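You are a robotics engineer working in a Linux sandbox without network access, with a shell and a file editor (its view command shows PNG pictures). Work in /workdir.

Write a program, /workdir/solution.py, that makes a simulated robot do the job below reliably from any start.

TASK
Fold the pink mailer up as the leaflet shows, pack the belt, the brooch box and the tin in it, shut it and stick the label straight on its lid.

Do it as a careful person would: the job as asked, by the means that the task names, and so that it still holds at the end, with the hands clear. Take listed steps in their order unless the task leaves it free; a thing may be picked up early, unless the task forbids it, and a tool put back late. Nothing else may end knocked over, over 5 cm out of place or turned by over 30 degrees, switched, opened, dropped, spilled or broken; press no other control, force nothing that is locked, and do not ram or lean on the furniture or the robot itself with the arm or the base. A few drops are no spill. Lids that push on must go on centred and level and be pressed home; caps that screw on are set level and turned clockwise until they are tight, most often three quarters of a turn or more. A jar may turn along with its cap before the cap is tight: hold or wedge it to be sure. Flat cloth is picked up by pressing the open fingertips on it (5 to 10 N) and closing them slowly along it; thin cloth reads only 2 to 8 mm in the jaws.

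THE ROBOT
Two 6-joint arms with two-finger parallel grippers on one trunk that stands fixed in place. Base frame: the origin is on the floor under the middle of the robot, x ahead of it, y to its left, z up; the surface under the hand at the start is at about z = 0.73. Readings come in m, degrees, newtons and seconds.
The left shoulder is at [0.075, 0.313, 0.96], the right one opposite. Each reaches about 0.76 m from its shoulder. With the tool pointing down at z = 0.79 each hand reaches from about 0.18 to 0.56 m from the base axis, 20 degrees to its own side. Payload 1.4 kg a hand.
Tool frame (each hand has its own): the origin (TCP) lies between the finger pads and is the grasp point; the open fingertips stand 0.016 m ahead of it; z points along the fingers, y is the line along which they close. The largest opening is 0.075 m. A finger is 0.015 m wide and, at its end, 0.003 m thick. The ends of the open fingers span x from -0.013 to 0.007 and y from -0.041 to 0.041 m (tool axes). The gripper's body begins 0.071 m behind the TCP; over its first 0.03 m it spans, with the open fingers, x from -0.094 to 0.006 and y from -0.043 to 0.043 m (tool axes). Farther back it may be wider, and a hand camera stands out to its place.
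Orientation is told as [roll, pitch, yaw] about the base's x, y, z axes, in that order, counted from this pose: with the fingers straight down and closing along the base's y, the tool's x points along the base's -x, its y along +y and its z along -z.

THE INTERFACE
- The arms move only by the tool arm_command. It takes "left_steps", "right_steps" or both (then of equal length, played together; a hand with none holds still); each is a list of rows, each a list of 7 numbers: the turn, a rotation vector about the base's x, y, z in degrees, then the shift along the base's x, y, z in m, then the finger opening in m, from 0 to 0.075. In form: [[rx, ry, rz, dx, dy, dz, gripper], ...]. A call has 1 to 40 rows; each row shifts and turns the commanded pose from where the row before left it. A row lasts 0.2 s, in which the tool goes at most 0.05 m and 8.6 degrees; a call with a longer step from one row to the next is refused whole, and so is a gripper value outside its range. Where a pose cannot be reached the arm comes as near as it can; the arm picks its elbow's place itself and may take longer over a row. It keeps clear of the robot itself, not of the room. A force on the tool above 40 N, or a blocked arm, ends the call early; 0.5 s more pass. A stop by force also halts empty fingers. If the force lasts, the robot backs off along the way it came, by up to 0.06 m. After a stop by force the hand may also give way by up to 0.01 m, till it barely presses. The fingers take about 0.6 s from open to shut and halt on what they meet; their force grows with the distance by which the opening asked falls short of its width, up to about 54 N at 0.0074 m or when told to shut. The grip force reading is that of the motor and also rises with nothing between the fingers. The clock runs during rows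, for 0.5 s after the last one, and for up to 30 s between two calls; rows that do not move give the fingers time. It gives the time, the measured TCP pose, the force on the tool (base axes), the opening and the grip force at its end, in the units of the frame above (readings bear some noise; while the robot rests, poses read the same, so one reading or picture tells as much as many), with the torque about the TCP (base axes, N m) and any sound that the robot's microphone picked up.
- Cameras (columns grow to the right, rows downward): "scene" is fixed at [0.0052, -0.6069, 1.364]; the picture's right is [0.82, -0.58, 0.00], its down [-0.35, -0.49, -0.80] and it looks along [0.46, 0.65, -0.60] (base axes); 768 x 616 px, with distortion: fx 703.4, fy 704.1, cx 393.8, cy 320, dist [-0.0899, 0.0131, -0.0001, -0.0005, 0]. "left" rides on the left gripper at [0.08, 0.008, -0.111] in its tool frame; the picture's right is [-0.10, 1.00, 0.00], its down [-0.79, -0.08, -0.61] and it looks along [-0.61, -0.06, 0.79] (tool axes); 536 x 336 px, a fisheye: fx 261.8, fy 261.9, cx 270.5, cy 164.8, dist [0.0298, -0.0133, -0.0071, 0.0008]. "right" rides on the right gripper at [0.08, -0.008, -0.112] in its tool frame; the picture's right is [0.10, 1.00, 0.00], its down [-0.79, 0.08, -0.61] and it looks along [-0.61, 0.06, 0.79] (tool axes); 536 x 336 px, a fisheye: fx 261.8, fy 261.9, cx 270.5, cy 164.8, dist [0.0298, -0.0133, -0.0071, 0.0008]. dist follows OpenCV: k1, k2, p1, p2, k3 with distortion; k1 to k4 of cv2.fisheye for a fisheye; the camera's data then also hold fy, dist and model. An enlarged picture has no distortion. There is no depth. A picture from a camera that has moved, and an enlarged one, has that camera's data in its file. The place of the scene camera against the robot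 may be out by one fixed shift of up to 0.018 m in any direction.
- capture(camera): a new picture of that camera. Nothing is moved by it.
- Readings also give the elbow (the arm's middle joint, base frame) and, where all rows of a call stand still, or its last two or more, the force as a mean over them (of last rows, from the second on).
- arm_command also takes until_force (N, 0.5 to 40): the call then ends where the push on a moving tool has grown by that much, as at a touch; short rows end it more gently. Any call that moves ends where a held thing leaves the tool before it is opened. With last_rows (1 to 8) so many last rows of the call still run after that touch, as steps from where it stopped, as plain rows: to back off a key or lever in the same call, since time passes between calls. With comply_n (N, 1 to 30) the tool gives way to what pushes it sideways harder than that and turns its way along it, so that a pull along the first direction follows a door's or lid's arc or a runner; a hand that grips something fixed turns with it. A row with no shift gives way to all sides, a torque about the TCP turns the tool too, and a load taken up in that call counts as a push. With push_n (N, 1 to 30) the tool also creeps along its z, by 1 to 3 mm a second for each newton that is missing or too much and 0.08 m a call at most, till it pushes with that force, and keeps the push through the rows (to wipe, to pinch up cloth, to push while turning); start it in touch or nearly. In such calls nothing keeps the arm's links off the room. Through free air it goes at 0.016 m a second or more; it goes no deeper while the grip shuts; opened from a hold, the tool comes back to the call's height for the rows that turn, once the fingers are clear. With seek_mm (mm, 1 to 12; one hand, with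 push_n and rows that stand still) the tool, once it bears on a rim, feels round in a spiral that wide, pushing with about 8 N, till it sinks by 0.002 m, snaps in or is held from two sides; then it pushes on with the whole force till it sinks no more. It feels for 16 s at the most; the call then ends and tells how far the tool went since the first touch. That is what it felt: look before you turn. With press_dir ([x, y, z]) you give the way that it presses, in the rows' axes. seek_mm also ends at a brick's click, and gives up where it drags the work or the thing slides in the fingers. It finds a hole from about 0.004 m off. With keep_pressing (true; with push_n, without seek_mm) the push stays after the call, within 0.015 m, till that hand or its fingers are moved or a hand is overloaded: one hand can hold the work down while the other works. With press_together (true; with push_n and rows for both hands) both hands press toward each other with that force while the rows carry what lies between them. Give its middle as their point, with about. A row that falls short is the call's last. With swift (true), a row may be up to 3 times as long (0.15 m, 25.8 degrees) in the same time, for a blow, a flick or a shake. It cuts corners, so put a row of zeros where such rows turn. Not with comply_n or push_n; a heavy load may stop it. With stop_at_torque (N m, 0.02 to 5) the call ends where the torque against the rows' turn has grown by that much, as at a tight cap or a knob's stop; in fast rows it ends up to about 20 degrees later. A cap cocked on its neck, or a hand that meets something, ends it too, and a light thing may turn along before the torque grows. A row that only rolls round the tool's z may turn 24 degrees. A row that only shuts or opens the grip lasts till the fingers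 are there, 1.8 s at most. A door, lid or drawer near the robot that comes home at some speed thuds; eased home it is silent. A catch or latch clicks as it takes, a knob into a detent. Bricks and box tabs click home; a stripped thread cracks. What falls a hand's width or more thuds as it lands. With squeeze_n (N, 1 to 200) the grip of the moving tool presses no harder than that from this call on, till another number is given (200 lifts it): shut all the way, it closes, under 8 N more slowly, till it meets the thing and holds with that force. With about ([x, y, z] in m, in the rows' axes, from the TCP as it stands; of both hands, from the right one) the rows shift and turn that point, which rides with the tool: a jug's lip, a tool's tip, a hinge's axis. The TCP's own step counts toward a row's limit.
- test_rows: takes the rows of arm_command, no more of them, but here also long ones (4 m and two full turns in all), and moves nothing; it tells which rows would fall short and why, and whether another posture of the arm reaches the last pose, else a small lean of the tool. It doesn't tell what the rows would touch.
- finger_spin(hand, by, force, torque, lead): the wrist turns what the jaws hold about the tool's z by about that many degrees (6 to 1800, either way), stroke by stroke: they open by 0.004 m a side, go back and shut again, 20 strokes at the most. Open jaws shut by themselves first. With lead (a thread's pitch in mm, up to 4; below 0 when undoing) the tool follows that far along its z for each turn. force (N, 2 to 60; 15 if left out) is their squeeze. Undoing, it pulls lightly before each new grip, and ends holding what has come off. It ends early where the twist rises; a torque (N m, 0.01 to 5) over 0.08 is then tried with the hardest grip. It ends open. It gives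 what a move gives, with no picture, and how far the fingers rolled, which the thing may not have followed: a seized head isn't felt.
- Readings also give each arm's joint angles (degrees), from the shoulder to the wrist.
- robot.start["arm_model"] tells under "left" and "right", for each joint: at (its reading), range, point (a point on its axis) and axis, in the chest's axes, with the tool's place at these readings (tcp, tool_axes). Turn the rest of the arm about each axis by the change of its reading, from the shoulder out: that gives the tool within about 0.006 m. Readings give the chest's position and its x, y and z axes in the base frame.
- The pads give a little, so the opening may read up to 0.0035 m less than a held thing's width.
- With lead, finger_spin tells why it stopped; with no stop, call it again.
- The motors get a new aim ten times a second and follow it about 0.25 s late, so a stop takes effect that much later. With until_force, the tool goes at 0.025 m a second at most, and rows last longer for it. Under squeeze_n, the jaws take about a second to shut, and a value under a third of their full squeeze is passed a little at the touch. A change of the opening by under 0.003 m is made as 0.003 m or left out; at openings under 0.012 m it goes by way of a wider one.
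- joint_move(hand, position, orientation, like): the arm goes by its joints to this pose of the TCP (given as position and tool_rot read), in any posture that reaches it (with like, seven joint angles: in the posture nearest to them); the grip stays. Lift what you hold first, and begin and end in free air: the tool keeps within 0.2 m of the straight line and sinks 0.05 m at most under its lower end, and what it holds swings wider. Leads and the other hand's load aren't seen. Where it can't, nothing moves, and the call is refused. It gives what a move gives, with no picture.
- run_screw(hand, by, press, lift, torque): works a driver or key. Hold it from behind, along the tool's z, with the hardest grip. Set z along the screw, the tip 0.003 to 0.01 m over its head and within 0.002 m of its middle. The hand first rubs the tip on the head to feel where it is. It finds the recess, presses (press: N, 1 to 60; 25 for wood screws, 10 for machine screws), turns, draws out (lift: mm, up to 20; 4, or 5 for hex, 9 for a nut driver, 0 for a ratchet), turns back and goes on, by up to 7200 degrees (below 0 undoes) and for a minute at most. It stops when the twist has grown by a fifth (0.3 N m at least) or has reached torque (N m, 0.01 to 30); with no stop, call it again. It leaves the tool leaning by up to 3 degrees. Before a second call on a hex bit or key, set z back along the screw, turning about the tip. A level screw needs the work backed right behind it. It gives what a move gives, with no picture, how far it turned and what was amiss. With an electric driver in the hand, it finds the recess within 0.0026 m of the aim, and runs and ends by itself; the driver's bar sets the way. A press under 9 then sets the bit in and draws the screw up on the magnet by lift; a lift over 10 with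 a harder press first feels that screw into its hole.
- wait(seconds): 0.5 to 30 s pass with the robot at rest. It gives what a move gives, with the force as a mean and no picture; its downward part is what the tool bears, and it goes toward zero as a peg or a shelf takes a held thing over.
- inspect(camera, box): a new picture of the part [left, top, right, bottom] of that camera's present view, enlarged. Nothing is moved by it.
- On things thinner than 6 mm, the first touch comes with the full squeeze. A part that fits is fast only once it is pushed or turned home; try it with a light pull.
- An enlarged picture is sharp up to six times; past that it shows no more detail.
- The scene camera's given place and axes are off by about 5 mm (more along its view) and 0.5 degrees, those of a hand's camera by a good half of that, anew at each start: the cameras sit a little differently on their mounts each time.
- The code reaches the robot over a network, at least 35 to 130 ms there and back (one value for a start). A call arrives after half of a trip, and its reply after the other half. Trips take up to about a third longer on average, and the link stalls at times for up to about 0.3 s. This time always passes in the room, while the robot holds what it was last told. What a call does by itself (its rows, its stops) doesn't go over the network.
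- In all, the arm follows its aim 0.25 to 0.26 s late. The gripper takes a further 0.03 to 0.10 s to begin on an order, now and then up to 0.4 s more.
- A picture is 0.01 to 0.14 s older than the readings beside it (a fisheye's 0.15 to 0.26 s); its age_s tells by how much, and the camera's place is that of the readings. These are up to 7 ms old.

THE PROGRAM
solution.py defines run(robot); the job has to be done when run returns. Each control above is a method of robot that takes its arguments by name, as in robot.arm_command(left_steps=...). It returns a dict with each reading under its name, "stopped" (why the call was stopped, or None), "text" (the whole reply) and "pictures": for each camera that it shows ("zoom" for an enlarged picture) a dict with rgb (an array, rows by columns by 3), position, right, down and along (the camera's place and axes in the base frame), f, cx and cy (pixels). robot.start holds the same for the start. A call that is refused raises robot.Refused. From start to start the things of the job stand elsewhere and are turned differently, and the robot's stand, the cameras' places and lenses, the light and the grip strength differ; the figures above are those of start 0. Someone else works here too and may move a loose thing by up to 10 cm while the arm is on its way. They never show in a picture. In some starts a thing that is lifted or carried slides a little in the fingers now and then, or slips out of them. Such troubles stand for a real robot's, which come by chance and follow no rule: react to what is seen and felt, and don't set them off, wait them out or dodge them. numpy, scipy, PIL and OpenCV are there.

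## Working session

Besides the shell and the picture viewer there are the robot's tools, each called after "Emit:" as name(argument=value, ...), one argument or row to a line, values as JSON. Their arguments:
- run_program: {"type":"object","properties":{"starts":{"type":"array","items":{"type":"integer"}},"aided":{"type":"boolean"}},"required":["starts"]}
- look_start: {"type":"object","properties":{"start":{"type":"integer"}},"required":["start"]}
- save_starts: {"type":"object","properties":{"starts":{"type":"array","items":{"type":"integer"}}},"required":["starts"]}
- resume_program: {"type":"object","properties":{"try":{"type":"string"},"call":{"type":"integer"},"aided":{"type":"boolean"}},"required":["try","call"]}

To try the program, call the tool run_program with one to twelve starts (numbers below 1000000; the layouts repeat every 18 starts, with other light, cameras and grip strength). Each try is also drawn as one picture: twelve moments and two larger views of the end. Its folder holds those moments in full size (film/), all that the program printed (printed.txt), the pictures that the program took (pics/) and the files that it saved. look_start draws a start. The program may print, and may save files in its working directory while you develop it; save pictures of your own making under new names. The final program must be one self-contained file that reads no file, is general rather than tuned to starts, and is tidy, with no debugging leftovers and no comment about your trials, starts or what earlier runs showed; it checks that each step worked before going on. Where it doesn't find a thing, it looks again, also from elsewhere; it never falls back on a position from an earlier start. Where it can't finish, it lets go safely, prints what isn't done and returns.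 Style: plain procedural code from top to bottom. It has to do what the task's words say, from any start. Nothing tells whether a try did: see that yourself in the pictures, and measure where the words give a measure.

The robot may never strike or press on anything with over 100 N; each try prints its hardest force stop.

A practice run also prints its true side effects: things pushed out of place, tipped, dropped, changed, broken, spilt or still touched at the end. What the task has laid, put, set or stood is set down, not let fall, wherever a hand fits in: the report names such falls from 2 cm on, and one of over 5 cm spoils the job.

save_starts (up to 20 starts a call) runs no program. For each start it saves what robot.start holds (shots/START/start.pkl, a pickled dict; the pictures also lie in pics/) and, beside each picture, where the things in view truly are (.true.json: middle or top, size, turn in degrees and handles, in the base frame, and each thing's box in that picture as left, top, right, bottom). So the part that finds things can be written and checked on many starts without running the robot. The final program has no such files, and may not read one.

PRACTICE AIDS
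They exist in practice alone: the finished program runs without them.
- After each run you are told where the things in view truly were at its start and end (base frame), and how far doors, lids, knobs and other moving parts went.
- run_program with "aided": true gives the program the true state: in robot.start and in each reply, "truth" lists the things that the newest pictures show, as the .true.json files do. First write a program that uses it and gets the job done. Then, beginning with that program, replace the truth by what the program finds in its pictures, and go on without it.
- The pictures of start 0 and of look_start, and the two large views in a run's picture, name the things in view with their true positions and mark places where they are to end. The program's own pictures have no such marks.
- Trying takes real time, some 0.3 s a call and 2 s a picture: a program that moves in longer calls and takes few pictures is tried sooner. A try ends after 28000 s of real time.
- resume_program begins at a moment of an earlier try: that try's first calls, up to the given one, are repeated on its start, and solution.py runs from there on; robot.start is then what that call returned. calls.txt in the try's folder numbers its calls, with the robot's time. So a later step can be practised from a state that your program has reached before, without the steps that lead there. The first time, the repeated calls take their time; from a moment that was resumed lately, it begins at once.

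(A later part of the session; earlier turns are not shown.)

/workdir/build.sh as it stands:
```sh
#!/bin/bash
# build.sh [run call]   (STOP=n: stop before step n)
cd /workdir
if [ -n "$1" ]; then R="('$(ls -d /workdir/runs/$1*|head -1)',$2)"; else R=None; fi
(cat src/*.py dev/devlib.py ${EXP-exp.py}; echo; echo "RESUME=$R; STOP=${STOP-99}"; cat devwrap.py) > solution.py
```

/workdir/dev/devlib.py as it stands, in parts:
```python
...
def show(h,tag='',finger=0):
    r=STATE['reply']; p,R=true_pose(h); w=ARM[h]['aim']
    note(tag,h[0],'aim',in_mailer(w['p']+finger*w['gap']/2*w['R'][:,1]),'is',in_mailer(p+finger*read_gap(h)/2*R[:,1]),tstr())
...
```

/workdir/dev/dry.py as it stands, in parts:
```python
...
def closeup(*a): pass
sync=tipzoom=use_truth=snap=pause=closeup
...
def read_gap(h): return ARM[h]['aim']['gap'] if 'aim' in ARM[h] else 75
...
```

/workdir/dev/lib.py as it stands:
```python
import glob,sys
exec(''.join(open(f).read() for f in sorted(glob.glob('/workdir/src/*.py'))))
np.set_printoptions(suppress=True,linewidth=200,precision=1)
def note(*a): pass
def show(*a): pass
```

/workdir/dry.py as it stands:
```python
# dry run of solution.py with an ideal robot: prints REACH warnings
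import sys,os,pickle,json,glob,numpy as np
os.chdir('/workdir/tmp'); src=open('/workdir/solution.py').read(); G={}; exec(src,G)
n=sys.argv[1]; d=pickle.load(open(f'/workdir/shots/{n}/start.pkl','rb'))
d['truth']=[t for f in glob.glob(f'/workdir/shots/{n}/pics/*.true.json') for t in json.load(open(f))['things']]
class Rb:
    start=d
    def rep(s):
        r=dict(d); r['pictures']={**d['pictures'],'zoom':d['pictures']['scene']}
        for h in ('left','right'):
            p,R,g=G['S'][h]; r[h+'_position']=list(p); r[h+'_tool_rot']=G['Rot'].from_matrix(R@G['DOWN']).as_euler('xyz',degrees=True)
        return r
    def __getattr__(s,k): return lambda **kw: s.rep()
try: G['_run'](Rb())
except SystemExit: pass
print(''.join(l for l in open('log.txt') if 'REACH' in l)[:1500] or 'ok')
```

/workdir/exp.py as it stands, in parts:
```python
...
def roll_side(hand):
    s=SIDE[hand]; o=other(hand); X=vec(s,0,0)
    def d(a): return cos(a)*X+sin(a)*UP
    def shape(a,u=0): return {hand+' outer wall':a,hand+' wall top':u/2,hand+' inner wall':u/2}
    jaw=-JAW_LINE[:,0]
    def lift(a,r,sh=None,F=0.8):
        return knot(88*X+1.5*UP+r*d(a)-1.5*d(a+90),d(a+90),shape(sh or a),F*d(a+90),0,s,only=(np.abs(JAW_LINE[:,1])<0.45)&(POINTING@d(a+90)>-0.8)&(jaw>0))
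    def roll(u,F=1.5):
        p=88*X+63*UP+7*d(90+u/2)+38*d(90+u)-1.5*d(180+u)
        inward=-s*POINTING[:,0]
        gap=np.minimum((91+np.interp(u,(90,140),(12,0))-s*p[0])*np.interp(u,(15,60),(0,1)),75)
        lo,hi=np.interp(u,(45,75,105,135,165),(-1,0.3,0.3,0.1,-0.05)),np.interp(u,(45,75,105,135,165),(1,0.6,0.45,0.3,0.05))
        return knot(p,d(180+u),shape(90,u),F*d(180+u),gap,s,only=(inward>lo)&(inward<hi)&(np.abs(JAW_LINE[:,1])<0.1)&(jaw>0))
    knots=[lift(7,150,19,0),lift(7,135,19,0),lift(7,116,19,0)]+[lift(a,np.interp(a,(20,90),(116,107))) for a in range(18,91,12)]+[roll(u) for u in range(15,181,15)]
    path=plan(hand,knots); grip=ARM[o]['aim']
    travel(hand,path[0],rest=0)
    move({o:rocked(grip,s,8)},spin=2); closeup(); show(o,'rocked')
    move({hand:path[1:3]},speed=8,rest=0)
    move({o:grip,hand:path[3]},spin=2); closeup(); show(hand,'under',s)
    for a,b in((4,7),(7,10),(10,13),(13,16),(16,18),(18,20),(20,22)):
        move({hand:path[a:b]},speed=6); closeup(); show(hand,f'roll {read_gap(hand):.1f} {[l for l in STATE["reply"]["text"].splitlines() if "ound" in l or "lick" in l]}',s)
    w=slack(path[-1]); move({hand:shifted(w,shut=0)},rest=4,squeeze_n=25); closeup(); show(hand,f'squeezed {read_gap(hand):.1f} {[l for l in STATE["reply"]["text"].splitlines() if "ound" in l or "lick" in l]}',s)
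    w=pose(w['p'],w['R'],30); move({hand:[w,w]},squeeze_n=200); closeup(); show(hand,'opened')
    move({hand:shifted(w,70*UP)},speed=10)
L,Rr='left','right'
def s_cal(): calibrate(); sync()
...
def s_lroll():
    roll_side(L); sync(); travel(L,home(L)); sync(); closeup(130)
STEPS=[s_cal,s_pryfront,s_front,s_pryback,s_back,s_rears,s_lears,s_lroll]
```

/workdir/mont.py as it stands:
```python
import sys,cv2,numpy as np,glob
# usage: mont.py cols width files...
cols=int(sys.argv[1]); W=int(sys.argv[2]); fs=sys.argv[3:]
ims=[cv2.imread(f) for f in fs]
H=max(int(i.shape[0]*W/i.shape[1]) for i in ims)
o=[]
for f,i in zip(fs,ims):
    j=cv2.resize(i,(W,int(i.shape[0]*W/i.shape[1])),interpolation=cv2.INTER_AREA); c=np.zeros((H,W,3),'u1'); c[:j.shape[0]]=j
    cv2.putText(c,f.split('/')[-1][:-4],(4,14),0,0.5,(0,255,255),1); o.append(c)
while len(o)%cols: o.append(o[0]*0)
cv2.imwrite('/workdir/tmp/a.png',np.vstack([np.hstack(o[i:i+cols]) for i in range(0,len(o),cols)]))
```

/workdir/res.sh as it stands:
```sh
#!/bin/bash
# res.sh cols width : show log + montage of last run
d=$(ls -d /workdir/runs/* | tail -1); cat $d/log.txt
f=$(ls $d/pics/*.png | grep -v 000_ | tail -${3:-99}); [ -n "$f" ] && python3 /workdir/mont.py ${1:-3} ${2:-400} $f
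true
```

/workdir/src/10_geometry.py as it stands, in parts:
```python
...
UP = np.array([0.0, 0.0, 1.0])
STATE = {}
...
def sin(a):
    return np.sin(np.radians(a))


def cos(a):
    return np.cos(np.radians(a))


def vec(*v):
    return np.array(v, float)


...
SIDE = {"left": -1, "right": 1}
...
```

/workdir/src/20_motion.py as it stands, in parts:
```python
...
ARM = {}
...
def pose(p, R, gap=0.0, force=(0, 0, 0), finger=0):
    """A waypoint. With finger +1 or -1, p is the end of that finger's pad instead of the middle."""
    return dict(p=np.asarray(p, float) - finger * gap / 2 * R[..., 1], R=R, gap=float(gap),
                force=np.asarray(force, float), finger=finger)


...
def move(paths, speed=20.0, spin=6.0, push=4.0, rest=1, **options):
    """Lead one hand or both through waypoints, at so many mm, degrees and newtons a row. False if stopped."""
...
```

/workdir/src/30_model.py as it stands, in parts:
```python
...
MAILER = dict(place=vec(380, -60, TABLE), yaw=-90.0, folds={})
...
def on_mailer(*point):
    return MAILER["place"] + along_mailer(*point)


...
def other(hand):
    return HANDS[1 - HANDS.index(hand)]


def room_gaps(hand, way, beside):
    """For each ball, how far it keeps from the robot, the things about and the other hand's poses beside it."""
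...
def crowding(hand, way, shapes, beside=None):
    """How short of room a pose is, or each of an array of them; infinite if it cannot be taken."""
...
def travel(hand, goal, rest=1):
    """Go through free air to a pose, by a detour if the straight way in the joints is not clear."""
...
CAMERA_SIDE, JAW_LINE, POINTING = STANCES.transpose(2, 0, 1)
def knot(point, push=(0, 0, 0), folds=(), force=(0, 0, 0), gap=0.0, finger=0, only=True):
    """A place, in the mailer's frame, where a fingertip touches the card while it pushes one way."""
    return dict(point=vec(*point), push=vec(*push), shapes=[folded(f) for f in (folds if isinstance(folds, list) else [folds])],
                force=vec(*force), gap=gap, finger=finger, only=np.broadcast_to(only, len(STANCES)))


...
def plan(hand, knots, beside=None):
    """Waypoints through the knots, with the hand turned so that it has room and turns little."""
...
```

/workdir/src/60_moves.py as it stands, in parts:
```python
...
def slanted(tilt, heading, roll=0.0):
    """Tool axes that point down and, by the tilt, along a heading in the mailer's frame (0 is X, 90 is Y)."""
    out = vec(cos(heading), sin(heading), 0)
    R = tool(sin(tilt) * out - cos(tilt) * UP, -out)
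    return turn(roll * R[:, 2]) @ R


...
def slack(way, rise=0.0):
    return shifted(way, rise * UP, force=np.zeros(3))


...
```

View /workdir/tmp/a.png

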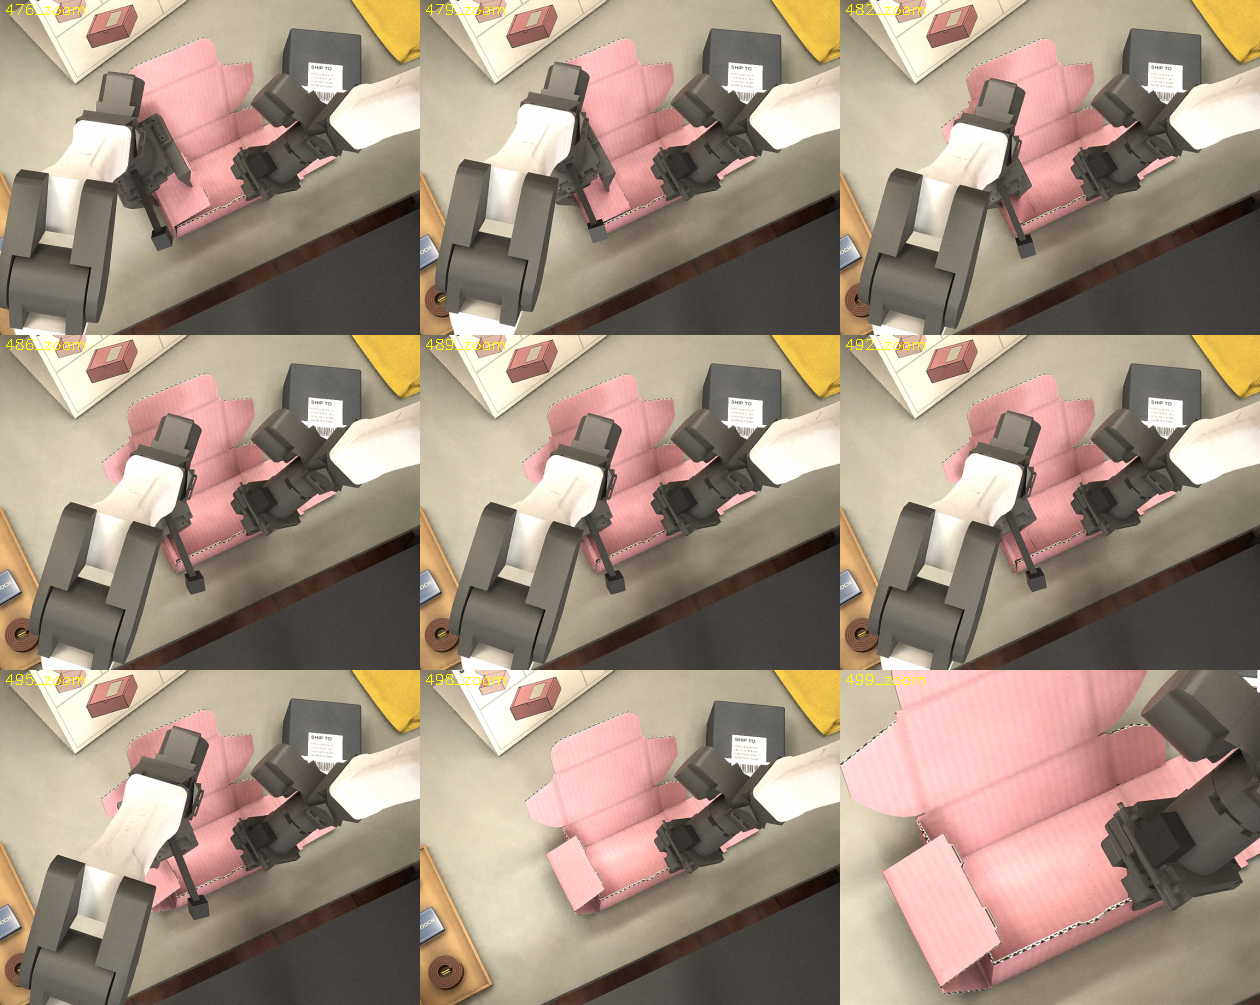

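```bash
cd /workdir && grep -v -E "settle|room|plan" runs/038*/log.txt | cut -c1-170; grep -E "dwelt|sync|sweep" runs/037*/log.txt | cut -c1-170| tail -8; grep -E "^ ?(312|31[5-9]|32[0-9]|359|404)\b" runs/038*/calls.txt | cut -c1-80 | head -20
```

```text
312 ===== 5 s_rears
323 pinched 2.3 l aim [-38. -54.  36.] is [-38.  -54.5  36.3] M[349 -70 732] -89 t1 bw=78 fw=89 lbe=-1 lfe=-1 llw=-1 l=1 rfe=-1
324 sync M[349 -70 732] -89 t1 bw=78 fw=89 lbe=-1 lfe=-1 llw=-1 l=1 rfe=-1
331 ear r aim [102.1 -21.2  26.2] is [101.7 -22.7  24. ] M[356 -65 732] -87 t0 bw=76 fw=88 lfe=-1 rbe=-1 rfe=58
335 ear r aim [ 52.7 -35.7  25.9] is [ 54.1 -37.5  23. ] M[353 -66 732] -88 t0 bw=76 fw=89 lfe=-1 rbe=-1 rfe=161
338 left ear r aim [135.1 -26.6  41.1] is [134.8 -25.8  43. ] M[352 -66 732] -88 t0 bw=76 fw=89 lfe=-1 rbe=-1 rfe=93
345 ear r aim [102.1  26.5  32.1] is [97.8 24.7 33.6] M[351 -65 732] -88 t0 bw=76 fw=89 lfe=-1 rfe=93
349 ear r aim [52.5 41.1 28.9] is [51.1 47.8 31.3] M[351 -65 732] -88 t0 bw=76 fw=89 lfe=-1 l=1 rfe=93
352 left ear r aim [134.7  31.7  45.9] is [134.8  30.1  45.1] M[351 -65 732] -88 t0 fw=89 lfe=-1 rfe=93
359 sync M[351 -65 731] -88 t0 fw=82 rfe=93
359 ===== 6 s_lears
372 pinched 2.3 r aim [ 38. -54.  36.] is [ 38.6 -55.3  36. ] M[351 -66 732] -89 t0 bw=74 fw=90 lfe=-1 rfe=93
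373 sync M[351 -66 732] -89 t0 bw=74 fw=90 lfe=-1 rfe=93
380 ear l aim [-101.   -20.3   25.5] is [-100.1  -23.5   23.8] M[356 -67 732] -89 t0 bw=74 fw=89 lbe=-1 lfe=64 rfe=93
384 ear l aim [-53.2 -33.9  25.5] is [-52.1 -36.9  23.3] M[354 -67 732] -89 t0 bw=74 fw=89 lbe=-1 lfe=165 rfe=93
387 left ear l aim [-133.4  -25.    40.5] is [-132.2  -25.2   39.9] M[354 -67 732] -89 t0 bw=74 fw=89 lbe=-1 lfe=95 rfe=93
394 ear l aim [-102.1   28.6   33.8] is [-100.1   29.5   35.5] M[349 -67 731] -88 t0 bw=80 fw=90 lbe=69 lfe=95 rfe=93
398 ear l aim [-52.3  43.4  29.5] is [-49.9  45.4  29.2] M[350 -67 732] -89 t0 bw=62 fw=90 lbe=157 lfe=95 rfe=93
401 left ear l aim [-135.3   33.9   47.2] is [-134.2   32.2   47. ] M[350 -67 732] -89 t0 fw=90 lbe=91 lfe=95 rfe=93
404 sync M[350 -67 732] -89 t0 bw=62 fw=90 lbe=91 lfe=95 rfe=93
404 ===== 7 
232 sync M[351 -67 735] -88 t3 bw=5 fw=82 lbe=1 lfe=-1 l=-2
256 sync M[352 -67 739] -88 t8 bw=9 fw=82 lbe=1 lfe=-1 llw=-1 l=-1
295 sweep l aim [-45.   54.  181.3] is [-44.6  54.6 178.8] M[349 -68 738] -88 t3 llw=-1 l=7 rfe=-1 riw=1 row=2 tf=2
298 sweep l aim [-45.  -27.2  96.8] is [-40.7 -24.1  97.2] M[349 -68 732] -88 t0 fw=82 lfe=-1 llw=-1 l=7 rfe=-1 tf=1
301 sweep l aim [-45.  -16.5  47.5] is [-37.7  -5.4  52.5] M[349 -68 732] -88 t0 bw=139 fw=82 lbe=-4 lfe=-1 llw=-1 l=7 rfe=-1
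303 dwelt l aim [-45.  -16.5  47.5] is [-38.3  -6.6  51.9] M[349 -68 732] -88 t0 bw=140 fw=82 lbe=-7 lfe=-1 llw=-1 l=7 rfe=-1
312 sync M[348 -68 732] -88 t0 rbe=-1 rfe=-1 tf=1
    pinch_front(L); sync(); fold_ear(Rr,'front'); fold_ear(Rr,'back'); travel(Rr,home(Rr)); unpinch(L); travel(L,home(L)); sync()
312 387.9 s inspect
315 392.5 s test_rows
316 394.4 s arm_command
317 394.5 s test_rows
318 395.4 s arm_command
319 395.5 s test_rows
320 396.4 s arm_command
321 396.5 s test_rows
322 398.4 s arm_command
323 398.6 s inspect
324 398.7 s inspect
325 404.4 s test_rows
326 407.5 s arm_command
327 407.6 s test_rows
328 409.1 s arm_command
329 409.2 s test_rows
359 464.5 s inspect
404 526.8 s inspect
```

```bash
cd /workdir && python3 - <<'E'
s=open('exp.py').read()
s=s.replace("L,Rr='left','right'",'''def nudge_back(hand,top=97):
    s=SIDE[hand]; a0=MAILER['folds']['back wall']
    def at(a,X=100,away=0,F=0.5,sh=None):
        out,push=vec(0,cos(a),sin(a)),vec(0,-sin(a),cos(a))
        return knot(vec(s*X,54,1.5)+125*out-(1.5+away)*push,push,{'back wall':sh or a},F*push,only=POINTING@push>-0.5)
    path=plan(hand,[at(a0,150,15,0),at(a0,125,15,0),at(a0,100,15,0)]+[at(a) for a in np.linspace(a0,top,5)])
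    travel(hand,path[0],rest=0); move({hand:path[1:3]},speed=10,rest=0)
    move({hand:path[3:]},speed=8); closeup(); show(hand,'nudged')
    move({hand:[slack(w) for w in path[::-1]]},speed=12); closeup(); show(hand,'left')
    MAILER['folds']['back wall']=82
L,Rr='left','right\'''')
s=s.replace("    roll_side(L); sync();","    nudge_back(L); roll_side(L); sync();")
open('exp.py','w').write(s)
E
python3 dev/dry.py 038 404
```

```text
-- s_lroll
  plan left 62
    0 p[-150.  132.  102.] tilt45 head-15 cam-83 gap0 ik14 room266 +hands218 cardshort-26@[ 4. -2. -3.]
    7 p[-100.   45.  126.] tilt66 head-15 cam-92 gap0 ik20 room200 +hands124 cardshort-2@[  1.   5. -30.]
  plan left 229
    0 p[-237.    0.   15.] tilt56 head30 cam-78 gap0 ik26 room43 +hands43 cardshort-14@[  84.    0. -135.]
    21 p[-84.   0.  25.] tilt23 head90 cam-90 gap12 ik66 room44 +hands40 cardshort6@[ -2.   8. -42.]
```

```bash
cd /workdir && ./build.sh 038 404
```

```text
(no output)
```

Emit:
resume_program(
  try="038_start13",
  call=404,
  aided=true,
)

```text
start 13: the program ran to its end; ended at 587 s after 54 calls; force stops 0; side effects: order box front is still touched; picture: runs/041_start13/film.png
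truly, at the start (base frame, m): pink mailer middle [0.347, -0.066, 0.731], turned -88.0 degrees; belt middle [0.309, 0.276, 0.744], turned -87.0 degrees; pink mailer inside top [0.351, -0.066, 0.733], turned -88.0 degrees; brooch box middle [0.389, 0.281, 0.744], turned -83.0 degrees; tin middle [0.469, 0.285, 0.744], turned -87.0 degrees; label middle [0.414, -0.302, 0.805], turned -121.0 degrees; pink mailer front wall middle [0.263, -0.068, 0.731], turned to 0.0 degrees (shut 90.0, open 0.0); pink mailer back wall middle [0.432, -0.064, 0.731], turned to -0.0 degrees (shut 90.0, open 0.0); pink mailer right outer wall middle [0.35, -0.185, 0.731], turned to -0.0 degrees (shut 90.0, open 0.0); pink mailer right front ear middle [0.267, -0.177, 0.731], turned to -0.0 degrees (shut 90.0, open 0.0); pink mailer left outer wall middle [0.344, 0.053, 0.731], turned to -0.0 degrees (shut 90.0, open 0.0); pink mailer left front ear middle [0.261, 0.041, 0.731], turned to -0.0 degrees (shut 90.0, open 0.0); pink mailer right wall top middle [0.351, -0.219, 0.731], turned to 0.0 degrees (shut 90.0, open 0.0); pink mailer right back ear middle [0.433, -0.172, 0.731], turned to 0.0 degrees (shut 90.0, open 0.0); pink mailer left back ear middle [0.427, 0.045, 0.731], turned to 0.0 degrees (shut 90.0, open 0.0); pink mailer left wall top middle [0.343, 0.087, 0.731], turned to 0.0 degrees (shut 90.0, open 0.0)
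truly, at the end (base frame, m): pink mailer middle [0.355, -0.064, 0.733], turned -89.0 degrees; belt middle [0.309, 0.276, 0.744], turned -87.0 degrees; pink mailer inside top [0.359, -0.064, 0.734], turned -89.0 degrees; brooch box middle [0.389, 0.281, 0.744], turned -83.0 degrees; tin middle [0.469, 0.285, 0.744], turned -87.0 degrees; label middle [0.414, -0.302, 0.805], turned -121.0 degrees; pink mailer right front ear middle [0.327, -0.148, 0.762], turned to 92.9 degrees (shut 90.0, open 0.0); pink mailer front wall middle [0.301, -0.065, 0.764], turned to 89.0 degrees (shut 90.0, open 0.0); pink mailer right outer wall middle [0.357, -0.183, 0.733], turned to 0.6 degrees (shut 90.0, open 0.0); pink mailer back wall middle [0.415, -0.063, 0.762], turned to 79.3 degrees (shut 90.0, open 0.0); pink mailer right wall top middle [0.358, -0.217, 0.733], turned to 1.2 degrees (shut 90.0, open 0.0); pink mailer right back ear middle [0.417, -0.171, 0.76], turned to 0.2 degrees (shut 90.0, open 0.0); pink mailer left front ear middle [0.323, 0.021, 0.763], turned to 89.6 degrees (shut 90.0, open 0.0); pink mailer lid middle [0.432, -0.062, 0.843], turned to 0.3 degrees (shut 90.0, open 0.0); pink mailer right lid wing middle [0.434, -0.162, 0.843], turned to 0.0 degrees (shut 90.0, open 0.0); pink mailer right inner wall middle [0.359, -0.25, 0.734], turned to 0.5 degrees (shut 90.0, open 0.0)
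truly, parts that move: pink mailer front wall turns from 90 (shut) to 0 (open) degrees: 0 at the start, 0 to 90.8 on the way, 89 at the end; pink mailer back wall turns from 90 (shut) to 0 (open) degrees: -0 at the start, -0 to 92.5 on the way, 79.3 at the end; pink mailer right outer wall turns from 90 (shut) to 0 (open) degrees: -0 at the start, -0 to 2.6 on the way, 0.6 at the end; pink mailer right front ear turns from 90 (shut) to 0 (open) degrees: -0 at the start, -0 to 93 on the way, 92.9 at the end; pink mailer left outer wall turns from 90 (shut) to 0 (open) degrees: -0 at the start, -0 to 90.6 on the way, 51.5 at the end; pink mailer left front ear turns from 90 (shut) to 0 (open) degrees: -0 at the start, -0 to 95.4 on the way, 89.6 at the end; pink mailer right wall top turns from 90 (shut) to 0 (open) degrees: 0 at the start, -0.4 to 4.1 on the way, 1.2 at the end; pink mailer right back ear turns from 90 (shut) to 0 (open) degrees: 0 at the start, 0 to 0.2 on the way, 0.2 at the end
```

```bash
cd /workdir && ./res.sh 3 420 6
```

```text
404 ===== 7 s_lroll
404 plan left 61.9
411 nudged l aim [-100.    45.4  126.4] is [-98.4  46.7 125. ] M[349 -67 732] -88 t0 bw=92 fw=91 lbe=91 llw=2 l=3 rfe=93 tf=1
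414 left l aim [-150.   131.5  101.8] is [-149.3  131.2  101.1] M[349 -67 732] -88 t0 bw=80 fw=90 lbe=91 lfe=95 llw=2 l=1 rfe=93
414 plan left 228.6
419 rocked r aim [ 42.4 -52.3  42.8] is [ 43.5 -51.9  46. ] M[352 -68 747] -89 t7 bw=80 fw=90 rfe=93 row=3 rwt=4
424 under l aim [-199.7    0.    33.2] is [-198.9   -1.2   32.2] M[355 -64 732] -89 t1 bw=79 fw=89 lfe=95 liw=7 low=16 lwt=8 rfe=93 row=1 rwt=1
427 roll 0.0 [] l aim [-156.3    0.    89.8] is [-154.6    0.4   90.2] M[356 -65 732] -89 t0 bw=79 fw=89 lbe=91 lfe=95 liw=8 llw=2 low=49 lwt=8 rfe=93 row=1
430 roll 0.0 [] l aim [-91.1  -0.  108.5] is [-88.8   1.1 109.3] M[356 -65 732] -89 t0 bw=79 fw=89 lbe=91 lfe=95 liw=6 llw=2 low=87 lwt=7 rfe=93 row=1
433 roll 28.9 [] l aim [-61.    0.   98.9] is [-56.8   0.1 100.8] M[356 -65 732] -89 t0 fw=89 lbe=91 lfe=95 liw=14 llw=2 low=91 lwt=31 l=1 rfe=93 row=1
436 roll 58.1 [] l aim [-45.1   0.   71.8] is [-38.7   1.2  74.8] M[356 -66 732] -89 t0 bw=79 fw=90 lbe=93 lfe=95 liw=14 llw=1 low=90 lwt=67 rfe=93 row=1
439 roll 47.9 [] l aim [-46.9  -0.   51.2] is [-43.6   2.2  52.9] M[356 -66 732] -89 t0 bw=79 fw=90 lbe=97 lfe=95 liw=38 llw=1 low=90 lwt=74 rfe=93 row=1
442 roll 28.9 [] l aim [-58.8   0.   33.9] is [-61.3   5.9  37.5] M[356 -66 732] -89 t0 bw=80 fw=90 lbe=94 lfe=95 liw=78 llw=1 low=90 lwt=69 rfe=93 row=1
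444 STOP stopped in row 6 (left hand): the held thing left the tool; the commanded pose is now the measured one
445 roll 12.5 [] l aim [-78.2   7.4  31.6] is [-77.7   7.5  31.6] M[356 -66 732] -89 t0 bw=80 fw=90 lbe=90 lfe=90 liw=113 llw=1 low=90 lwt=65 rfe=93 row=1
448 squeezed 8.7 [] l aim [-78.   0.  25.] is [-79.4   5.9  30.6] M[356 -66 732] -89 t0 bw=81 fw=90 lbe=90 lfe=90 liw=116 llw=1 low=90 lwt=64 rfe=93 row=1
451 opened l aim [-83.7   0.   25. ] is [-79.9   4.1  29.1] M[356 -66 732] -89 t0 bw=81 fw=90 lbe=89 lfe=90 liw=99 llw=1 low=89 lwt=58 rfe=93 row=1
454 sync M[355 -64 733] -89 t1 fw=89 lbe=88 lfe=90 liw=64 llw=1 low=52 lwt=38 rfe=93 row=1
457 sync M[355 -64 733] -89 t1 bw=79 fw=89 lfe=90 rfe=93 row=1 rwt=1
458 ===== 8 
```

View /workdir/tmp/a.png

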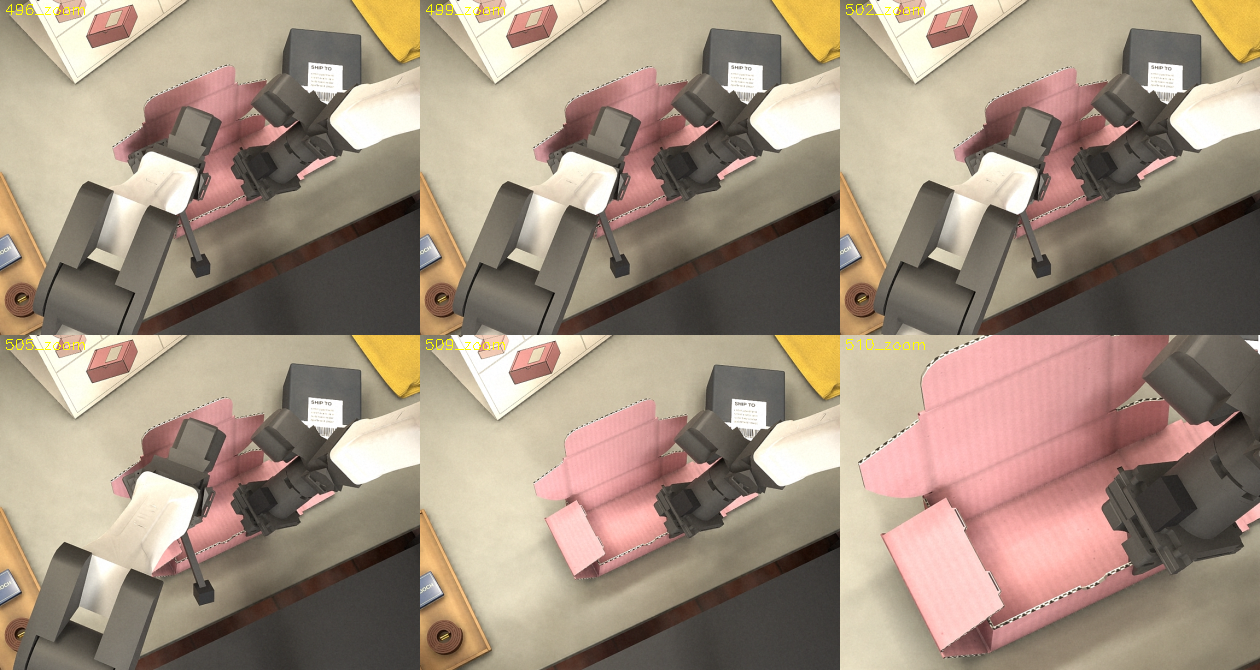

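```bash
cd /workdir
python3 - <<'E'
s=open('exp.py').read()
old=s[s.index("    for a,b in((4,7),(7,10),(10,13)"):s.index("def nudge_back")]
new='''    for a,b in((4,16),(16,20)):
        move({hand:path[a:b]},speed=6); closeup(); show(hand,f'roll {read_gap(hand):.1f} {heard()}',s)
    STATE['last']=path[-1]
def heard():
    return [(k,v) for k,v in STATE['reply'].items() if 'sound' in k or 'hear' in k]+[l for l in STATE["reply"]["text"].splitlines() if "ound" in l or "lick" in l]
def click(hand):
    s=SIDE[hand]; R=STATE['last']['R']
    def at(z,F=0,gap=12,**k): return dict(pose(on_mailer(s*84.5,0,z),R,gap,-F*UP),**k)
    move({hand:at(30,0,22)},speed=4,squeeze_n=8); closeup(); show(hand,f'pre {read_gap(hand):.1f} {heard()}',s)
    move({hand:at(30,0,shut=0)},rest=6,squeeze_n=8); h=heard(); closeup(); show(hand,f'squeezed {read_gap(hand):.1f} {h}',s)
    for z,F in((26,10),(22,16),(18,20),(14,24)):
        move({hand:at(z,F,shut=0)},speed=2,push=2,rest=2); h=heard(); closeup(); show(hand,f'down {read_gap(hand):.1f} {h}',s)
    move({hand:at(20,0,shut=0)},speed=2)
    move({hand:[at(20,0,30)]*2},squeeze_n=200); closeup(); show(hand,'opened')
    move({hand:at(90,0,30)},speed=10)
'''
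s=s.replace(old,new)
s=s.replace("    nudge_back(L); roll_side(L); sync(); travel","    nudge_back(L); roll_side(L)\ndef s_click():\n    click(L); sync(); travel").replace("s_lroll]","s_lroll,s_click]")
open('exp.py','w').write(s)
E
python3 dev/dry.py 038 404; ./build.sh 038 404
```

```text
-- s_lroll
  plan left 62
    0 p[-150.  132.  102.] tilt45 head-15 cam-83 gap0 ik14 room266 +hands218 cardshort-26@[ 4. -2. -3.]
    7 p[-100.   45.  126.] tilt66 head-15 cam-92 gap0 ik20 room200 +hands124 cardshort-2@[  1.   5. -30.]
  plan left 229
    0 p[-237.    0.   15.] tilt56 head30 cam-78 gap0 ik26 room43 +hands43 cardshort-14@[  84.    0. -135.]
    21 p[-84.   0.  25.] tilt23 head90 cam-90 gap12 ik66 room44 +hands40 cardshort6@[ -2.   8. -42.]
-- s_click
```

Emit:
resume_program(
  try="038_start13",
  call=404,
  aided=true,
)

```text
start 13: the program ran to its end; ended at 593 s after 56 calls; force stops 0; side effects: order box front is still touched; picture: runs/042_start13/film.png
truly, at the start (base frame, m): pink mailer middle [0.347, -0.066, 0.731], turned -88.0 degrees; belt middle [0.309, 0.276, 0.744], turned -87.0 degrees; pink mailer inside top [0.351, -0.066, 0.733], turned -88.0 degrees; brooch box middle [0.389, 0.281, 0.744], turned -83.0 degrees; tin middle [0.469, 0.285, 0.744], turned -87.0 degrees; label middle [0.414, -0.302, 0.805], turned -121.0 degrees; pink mailer front wall middle [0.263, -0.068, 0.731], turned to 0.0 degrees (shut 90.0, open 0.0); pink mailer back wall middle [0.432, -0.064, 0.731], turned to -0.0 degrees (shut 90.0, open 0.0); pink mailer right outer wall middle [0.35, -0.185, 0.731], turned to -0.0 degrees (shut 90.0, open 0.0); pink mailer right front ear middle [0.267, -0.177, 0.731], turned to -0.0 degrees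 (shut 90.0, open 0.0); pink mailer left outer wall middle [0.344, 0.053, 0.731], turned to -0.0 degrees (shut 90.0, open 0.0); pink mailer left front ear middle [0.261, 0.041, 0.731], turned to -0.0 degrees (shut 90.0, open 0.0); pink mailer right wall top middle [0.351, -0.219, 0.731], turned to 0.0 degrees (shut 90.0, open 0.0); pink mailer right back ear middle [0.433, -0.172, 0.731], turned to 0.0 degrees (shut 90.0, open 0.0); pink mailer left back ear middle [0.427, 0.045, 0.731], turned to 0.0 degrees (shut 90.0, open 0.0); pink mailer left wall top middle [0.343, 0.087, 0.731], turned to 0.0 degrees (shut 90.0, open 0.0)
truly, at the end (base frame, m): pink mailer middle [0.356, -0.062, 0.733], turned -89.0 degrees; belt middle [0.309, 0.276, 0.744], turned -87.0 degrees; pink mailer inside top [0.36, -0.062, 0.734], turned -89.0 degrees; brooch box middle [0.389, 0.281, 0.744], turned -83.0 degrees; tin middle [0.469, 0.285, 0.744], turned -87.0 degrees; label middle [0.414, -0.302, 0.805], turned -121.0 degrees; pink mailer right front ear middle [0.328, -0.147, 0.763], turned to 92.9 degrees (shut 90.0, open 0.0); pink mailer front wall middle [0.302, -0.064, 0.764], turned to 88.3 degrees (shut 90.0, open 0.0); pink mailer right outer wall middle [0.359, -0.181, 0.733], turned to 0.5 degrees (shut 90.0, open 0.0); pink mailer right wall top middle [0.36, -0.215, 0.733], turned to 1.2 degrees (shut 90.0, open 0.0); pink mailer back wall middle [0.417, -0.061, 0.761], turned to 77.2 degrees (shut 90.0, open 0.0); pink mailer right back ear middle [0.42, -0.169, 0.76], turned to 0.2 degrees (shut 90.0, open 0.0); pink mailer left front ear middle [0.323, 0.022, 0.763], turned to 89.5 degrees (shut 90.0, open 0.0); pink mailer right inner wall middle [0.361,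 -0.248, 0.734], turned to 0.4 degrees (shut 90.0, open 0.0); pink mailer lid middle [0.437, -0.06, 0.842], turned to 0.2 degrees (shut 90.0, open 0.0); pink mailer right lid wing middle [0.44, -0.16, 0.842], turned to 0.0 degrees (shut 90.0, open 0.0)
truly, parts that move: pink mailer front wall turns from 90 (shut) to 0 (open) degrees: 0 at the start, 0 to 91.3 on the way, 88.3 at the end; pink mailer back wall turns from 90 (shut) to 0 (open) degrees: -0 at the start, -0 to 92.5 on the way, 77.2 at the end; pink mailer right outer wall turns from 90 (shut) to 0 (open) degrees: -0 at the start, -0 to 2.6 on the way, 0.5 at the end; pink mailer right front ear turns from 90 (shut) to 0 (open) degrees: -0 at the start, -0 to 93 on the way, 92.9 at the end; pink mailer left outer wall turns from 90 (shut) to 0 (open) degrees: -0 at the start, -0 to 90.3 on the way, 51.6 at the end; pink mailer left front ear turns from 90 (shut) to 0 (open) degrees: -0 at the start, -0 to 95.4 on the way, 89.5 at the end; pink mailer right wall top turns from 90 (shut) to 0 (open) degrees: 0 at the start, -0.4 to 4.3 on the way, 1.2 at the end; pink mailer right back ear turns from 90 (shut) to 0 (open) degrees: 0 at the start, 0 to 0.2 on the way, 0.2 at the end
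```

```bash
cd /workdir && ./res.sh 3 420 3
```

```text
404 ===== 7 s_lroll
404 plan left 61.9
411 nudged l aim [-100.    45.4  126.4] is [-97.9  46.6 126.5] M[349 -67 732] -88 t1 bw=92 fw=91 lbe=91 llw=2 l=3 rfe=93 tf=1
414 left l aim [-150.   131.5  101.8] is [-149.6  132.1  101.1] M[349 -67 732] -88 t0 bw=80 fw=90 lfe=95 llw=2 l=1 rfe=93
414 plan left 228.6
419 rocked r aim [ 42.4 -52.3  42.8] is [ 43.5 -51.9  46.2] M[352 -68 748] -89 t7 bw=80 fw=90 rfe=93 row=3 rwt=4
424 under l aim [-199.7    0.    33.2] is [-198.8   -1.5   32.1] M[356 -64 733] -89 t1 bw=79 fw=89 lfe=95 liw=7 low=16 lwt=8 rfe=93 row=1 rwt=1
427 roll 59.3 [] l aim [-45.1   0.   71.8] is [-39.5   0.9  74.2] M[356 -66 733] -89 t1 bw=79 fw=89 lbe=92 lfe=95 liw=16 llw=2 low=89 lwt=67 rfe=93 row=1
430 roll 30.4 [] l aim [-58.8   0.   33.9] is [-58.6   4.9  36.7] M[356 -66 733] -89 t1 bw=80 fw=90 lbe=94 lfe=95 liw=76 llw=1 low=90 lwt=70 rfe=93 row=1
430 ===== 8 s_click
433 pre 22.0 [] l aim [-73.5  -0.   30. ] is [-68.8   5.9  33.2] M[356 -66 733] -89 t1 bw=80 fw=90 lbe=91 lfe=94 liw=90 llw=1 low=90 lwt=68 rfe=93 row=1
436 squeezed 9.9 [] l aim [-78.5   0.   30. ] is [-79.2   5.2  32.5] M[356 -66 732] -89 t1 bw=81 fw=90 lbe=90 lfe=90 liw=112 llw=1 low=90 lwt=67 rfe=93 row=1
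439 down 9.1 [] l aim [-78.5   0.   26. ] is [-78.8   3.   18.9] M[355 -66 732] -89 t1 bw=82 fw=90 lbe=90 lfe=90 liw=115 llw=1 low=90 lwt=65 rfe=93 row=1
442 down 9.1 [] l aim [-78.5   0.   22. ] is [-79.5  -1.2   6.5] M[354 -65 732] -88 t1 bw=82 fw=90 lbe=90 lfe=90 liw=112 llw=1 low=90 lwt=68 rfe=93 row=1
445 down 9.1 [] l aim [-78.5   0.   18. ] is [-79.4  -0.6   6.5] M[354 -65 732] -88 t1 bw=82 fw=90 lbe=90 lfe=90 liw=112 llw=1 low=90 lwt=68 rfe=93 row=1
448 down 9.1 [] l aim [-78.5   0.   14. ] is [-80.8  -1.4   5.3] M[354 -65 732] -88 t1 bw=82 fw=90 lbe=90 lfe=90 liw=112 llw=1 low=90 lwt=68 rfe=93 row=1
453 opened l aim [-84.5  -0.   20. ] is [-85.8  -0.1  14.6] M[355 -59 734] -88 t2 bw=82 fw=88 lbe=89 lfe=90 liw=105 llw=1 low=89 lwt=59 rfe=93 row=1
456 sync M[356 -62 733] -89 t1 fw=88 lbe=88 lfe=90 liw=66 llw=1 low=52 lwt=38 rfe=93
459 sync M[356 -62 733] -89 t1 bw=77 fw=88 lfe=90 rfe=93 rwt=1
460 ===== 9 
```

View /workdir/tmp/a.png

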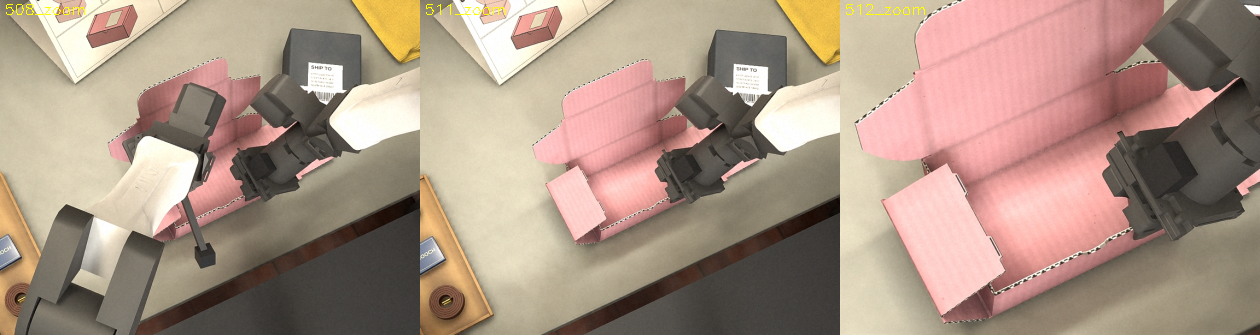

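```bash
cd /workdir && python3 - <<'E'
s=open('exp.py').read()
old=s[s.index("def click(hand):"):s.index("def nudge_back")]
new='''def click(hand):
    s=SIDE[hand]; R=slanted(48,90)
    def at(z,F=0,gap=12,y=32,**k): return dict(pose(on_mailer(s*84.5,y,z),R,gap,-F*UP),**k)
    print(crowding(hand,at(11),[]),room_gaps(hand,at(11),[ARM[other(hand)]['aim']]).min())
    move({hand:[pose(on_mailer(s*80,5,30),STATE['last']['R'],24),at(24,0,18)]},speed=4,spin=4,squeeze_n=6); closeup(); show(hand,f'pre {read_gap(hand):.1f} {heard()}',s)
    move({hand:at(24,0,shut=0)},rest=6,squeeze_n=6); h=heard(); closeup(); show(hand,f'squeezed {read_gap(hand):.1f} {h}',s)
    for z,F in((16,8),(12,14),(11,20),(11,26)):
        move({hand:at(z,F,shut=0)},speed=2,push=2,rest=4); h=heard(); closeup(); show(hand,f'down {read_gap(hand):.1f} {h}',s)
    move({hand:at(16,0,shut=0)},speed=2)
    move({hand:[at(16,0,30)]*2},squeeze_n=200); closeup(); show(hand,'opened')
    move({hand:at(90,0,30,0)},speed=10)
'''
s=s.replace(old,new)
open('exp.py','w').write(s)
E
python3 dev/dry.py 042 430; ./build.sh 042 430
```

```text
-- s_click
0.0 27.88234505018633
```

Emit:
resume_program(
  try="042_start13",
  call=430,
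  aided=true,
)

```text
start 13: the program ran to its end; ended at 597 s after 30 calls; force stops 0; side effects: order box front is still touched; picture: runs/043_start13/film.png
truly, at the start (base frame, m): pink mailer middle [0.347, -0.066, 0.731], turned -88.0 degrees; belt middle [0.309, 0.276, 0.744], turned -87.0 degrees; pink mailer inside top [0.351, -0.066, 0.733], turned -88.0 degrees; brooch box middle [0.389, 0.281, 0.744], turned -83.0 degrees; tin middle [0.469, 0.285, 0.744], turned -87.0 degrees; label middle [0.414, -0.302, 0.805], turned -121.0 degrees; pink mailer front wall middle [0.263, -0.068, 0.731], turned to 0.0 degrees (shut 90.0, open 0.0); pink mailer back wall middle [0.432, -0.064, 0.731], turned to -0.0 degrees (shut 90.0, open 0.0); pink mailer right outer wall middle [0.35, -0.185, 0.731], turned to -0.0 degrees (shut 90.0, open 0.0); pink mailer right front ear middle [0.267, -0.177, 0.731], turned to -0.0 degrees (shut 90.0, open 0.0); pink mailer left outer wall middle [0.344, 0.053, 0.731], turned to -0.0 degrees (shut 90.0, open 0.0); pink mailer left front ear middle [0.261, 0.041, 0.731], turned to -0.0 degrees (shut 90.0, open 0.0); pink mailer right wall top middle [0.351, -0.219, 0.731], turned to 0.0 degrees (shut 90.0, open 0.0); pink mailer right back ear middle [0.433, -0.172, 0.731], turned to 0.0 degrees (shut 90.0, open 0.0); pink mailer left back ear middle [0.427, 0.045, 0.731], turned to 0.0 degrees (shut 90.0, open 0.0); pink mailer left wall top middle [0.343, 0.087, 0.731], turned to 0.0 degrees (shut 90.0, open 0.0)
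truly, at the end (base frame, m): pink mailer middle [0.363, -0.067, 0.733], turned -90.0 degrees; belt middle [0.309, 0.276, 0.744], turned -87.0 degrees; pink mailer inside top [0.367, -0.067, 0.734], turned -90.0 degrees; brooch box middle [0.389, 0.281, 0.744], turned -83.0 degrees; tin middle [0.469, 0.285, 0.744], turned -87.0 degrees; label middle [0.414, -0.302, 0.805], turned -121.0 degrees; pink mailer right front ear middle [0.332, -0.15, 0.764], turned to 92.9 degrees (shut 90.0, open 0.0); pink mailer front wall middle [0.308, -0.067, 0.763], turned to 88.5 degrees (shut 90.0, open 0.0); pink mailer right outer wall middle [0.363, -0.186, 0.735], turned to 0.7 degrees (shut 90.0, open 0.0); pink mailer back wall middle [0.418, -0.067, 0.763], turned to 88.0 degrees (shut 90.0, open 0.0); pink mailer right back ear middle [0.418, -0.175, 0.763], turned to 0.2 degrees (shut 90.0, open 0.0); pink mailer right wall top middle [0.363, -0.22, 0.736], turned to 1.2 degrees (shut 90.0, open 0.0); pink mailer left front ear middle [0.332, 0.018, 0.761], turned to 89.5 degrees (shut 90.0, open 0.0); pink mailer lid middle [0.42, -0.066, 0.846], turned to 0.7 degrees (shut 90.0, open 0.0); pink mailer right lid wing middle [0.42, -0.165, 0.848], turned to 0.0 degrees (shut 90.0, open 0.0); pink mailer left inner wall middle [0.363, 0.015, 0.763], turned to 89.5 degrees (shut 90.0, open 0.0)
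truly, parts that move: pink mailer front wall turns from 90 (shut) to 0 (open) degrees: 0 at the start, 0 to 91.1 on the way, 88.5 at the end; pink mailer back wall turns from 90 (shut) to 0 (open) degrees: -0 at the start, -0 to 92.5 on the way, 88 at the end; pink mailer right outer wall turns from 90 (shut) to 0 (open) degrees: -0 at the start, -0 to 2.6 on the way, 0.7 at the end; pink mailer right front ear turns from 90 (shut) to 0 (open) degrees: -0 at the start, -0 to 93 on the way, 92.9 at the end; pink mailer left outer wall turns from 90 (shut) to 0 (open) degrees: -0 at the start, -0 to 90.4 on the way, 89.5 at the end; pink mailer left front ear turns from 90 (shut) to 0 (open) degrees: -0 at the start, -0 to 95.4 on the way, 89.5 at the end; pink mailer right wall top turns from 90 (shut) to 0 (open) degrees: 0 at the start, -0.4 to 4.3 on the way, 1.2 at the end; pink mailer right back ear turns from 90 (shut) to 0 (open) degrees: 0 at the start, 0 to 0.2 on the way, 0.2 at the end
0.0 27.88234505018633
```

```bash
cd /workdir && ./res.sh 3 420 6
```

```text
430 ===== 8 s_click
433 pre 18.2 [] l aim [-75.5  32.   24. ] is [-71.2  29.8  24.3] M[365 -67 733] -90 t1 bw=80 fw=88 lbe=91 lfe=92 liw=105 llw=1 low=90 lwt=64 rfe=93 row=1
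436 squeezed 9.1 [] l aim [-78.5  32.   24. ] is [-79.5  30.5  24.2] M[365 -68 733] -90 t1 bw=81 fw=88 lbe=90 lfe=90 liw=116 llw=1 low=90 lwt=64 rfe=93 row=1
439 down 9.1 [] l aim [-78.5  32.   16. ] is [-77.1  32.7  19.1] M[365 -68 733] -90 t1 bw=82 fw=88 lbe=90 lfe=90 liw=115 llw=1 low=90 lwt=65 rfe=93 row=1
442 down 9.1 [] l aim [-78.5  32.   12. ] is [-75.2  33.5  19.8] M[365 -68 733] -90 t1 bw=82 fw=88 lbe=90 lfe=90 liw=110 llw=1 low=90 lwt=70 rfe=93 row=1
445 down 9.1 [] l aim [-78.5  32.   11. ] is [-78.8  31.9  14.7] M[365 -68 733] -91 t1 bw=82 fw=88 lbe=90 lfe=90 liw=104 llw=1 low=90 lwt=76 rfe=93 row=1
448 down 9.5 [('heard', 'click, click'), 'heard: click, click'] l aim [-78.5  32.   11. ] is [-78.1  32.4  14.3] M[364 -68 733] -91 t1 bw=88 fw=88 lbe=89 lfe=90 liw=93 llw=1 low=90 lwt=87 rfe=93 row=1
453 opened l aim [-84.5  32.   16. ] is [-80.1  34.7  18.4] M[364 -68 733] -90 t1 bw=88 fw=88 lbe=90 lfe=90 liw=90 llw=1 low=90 lwt=90 rfe=93 row=1
456 sync M[364 -68 733] -90 t1 fw=88 lbe=90 lfe=90 liw=90 llw=1 low=90 lwt=90 l=1 rfe=93 row=1
459 sync M[363 -67 733] -90 t1 bw=88 fw=88 lfe=90 liw=90 l=1 rfe=93 row=1 rwt=1
460 ===== 9 
```

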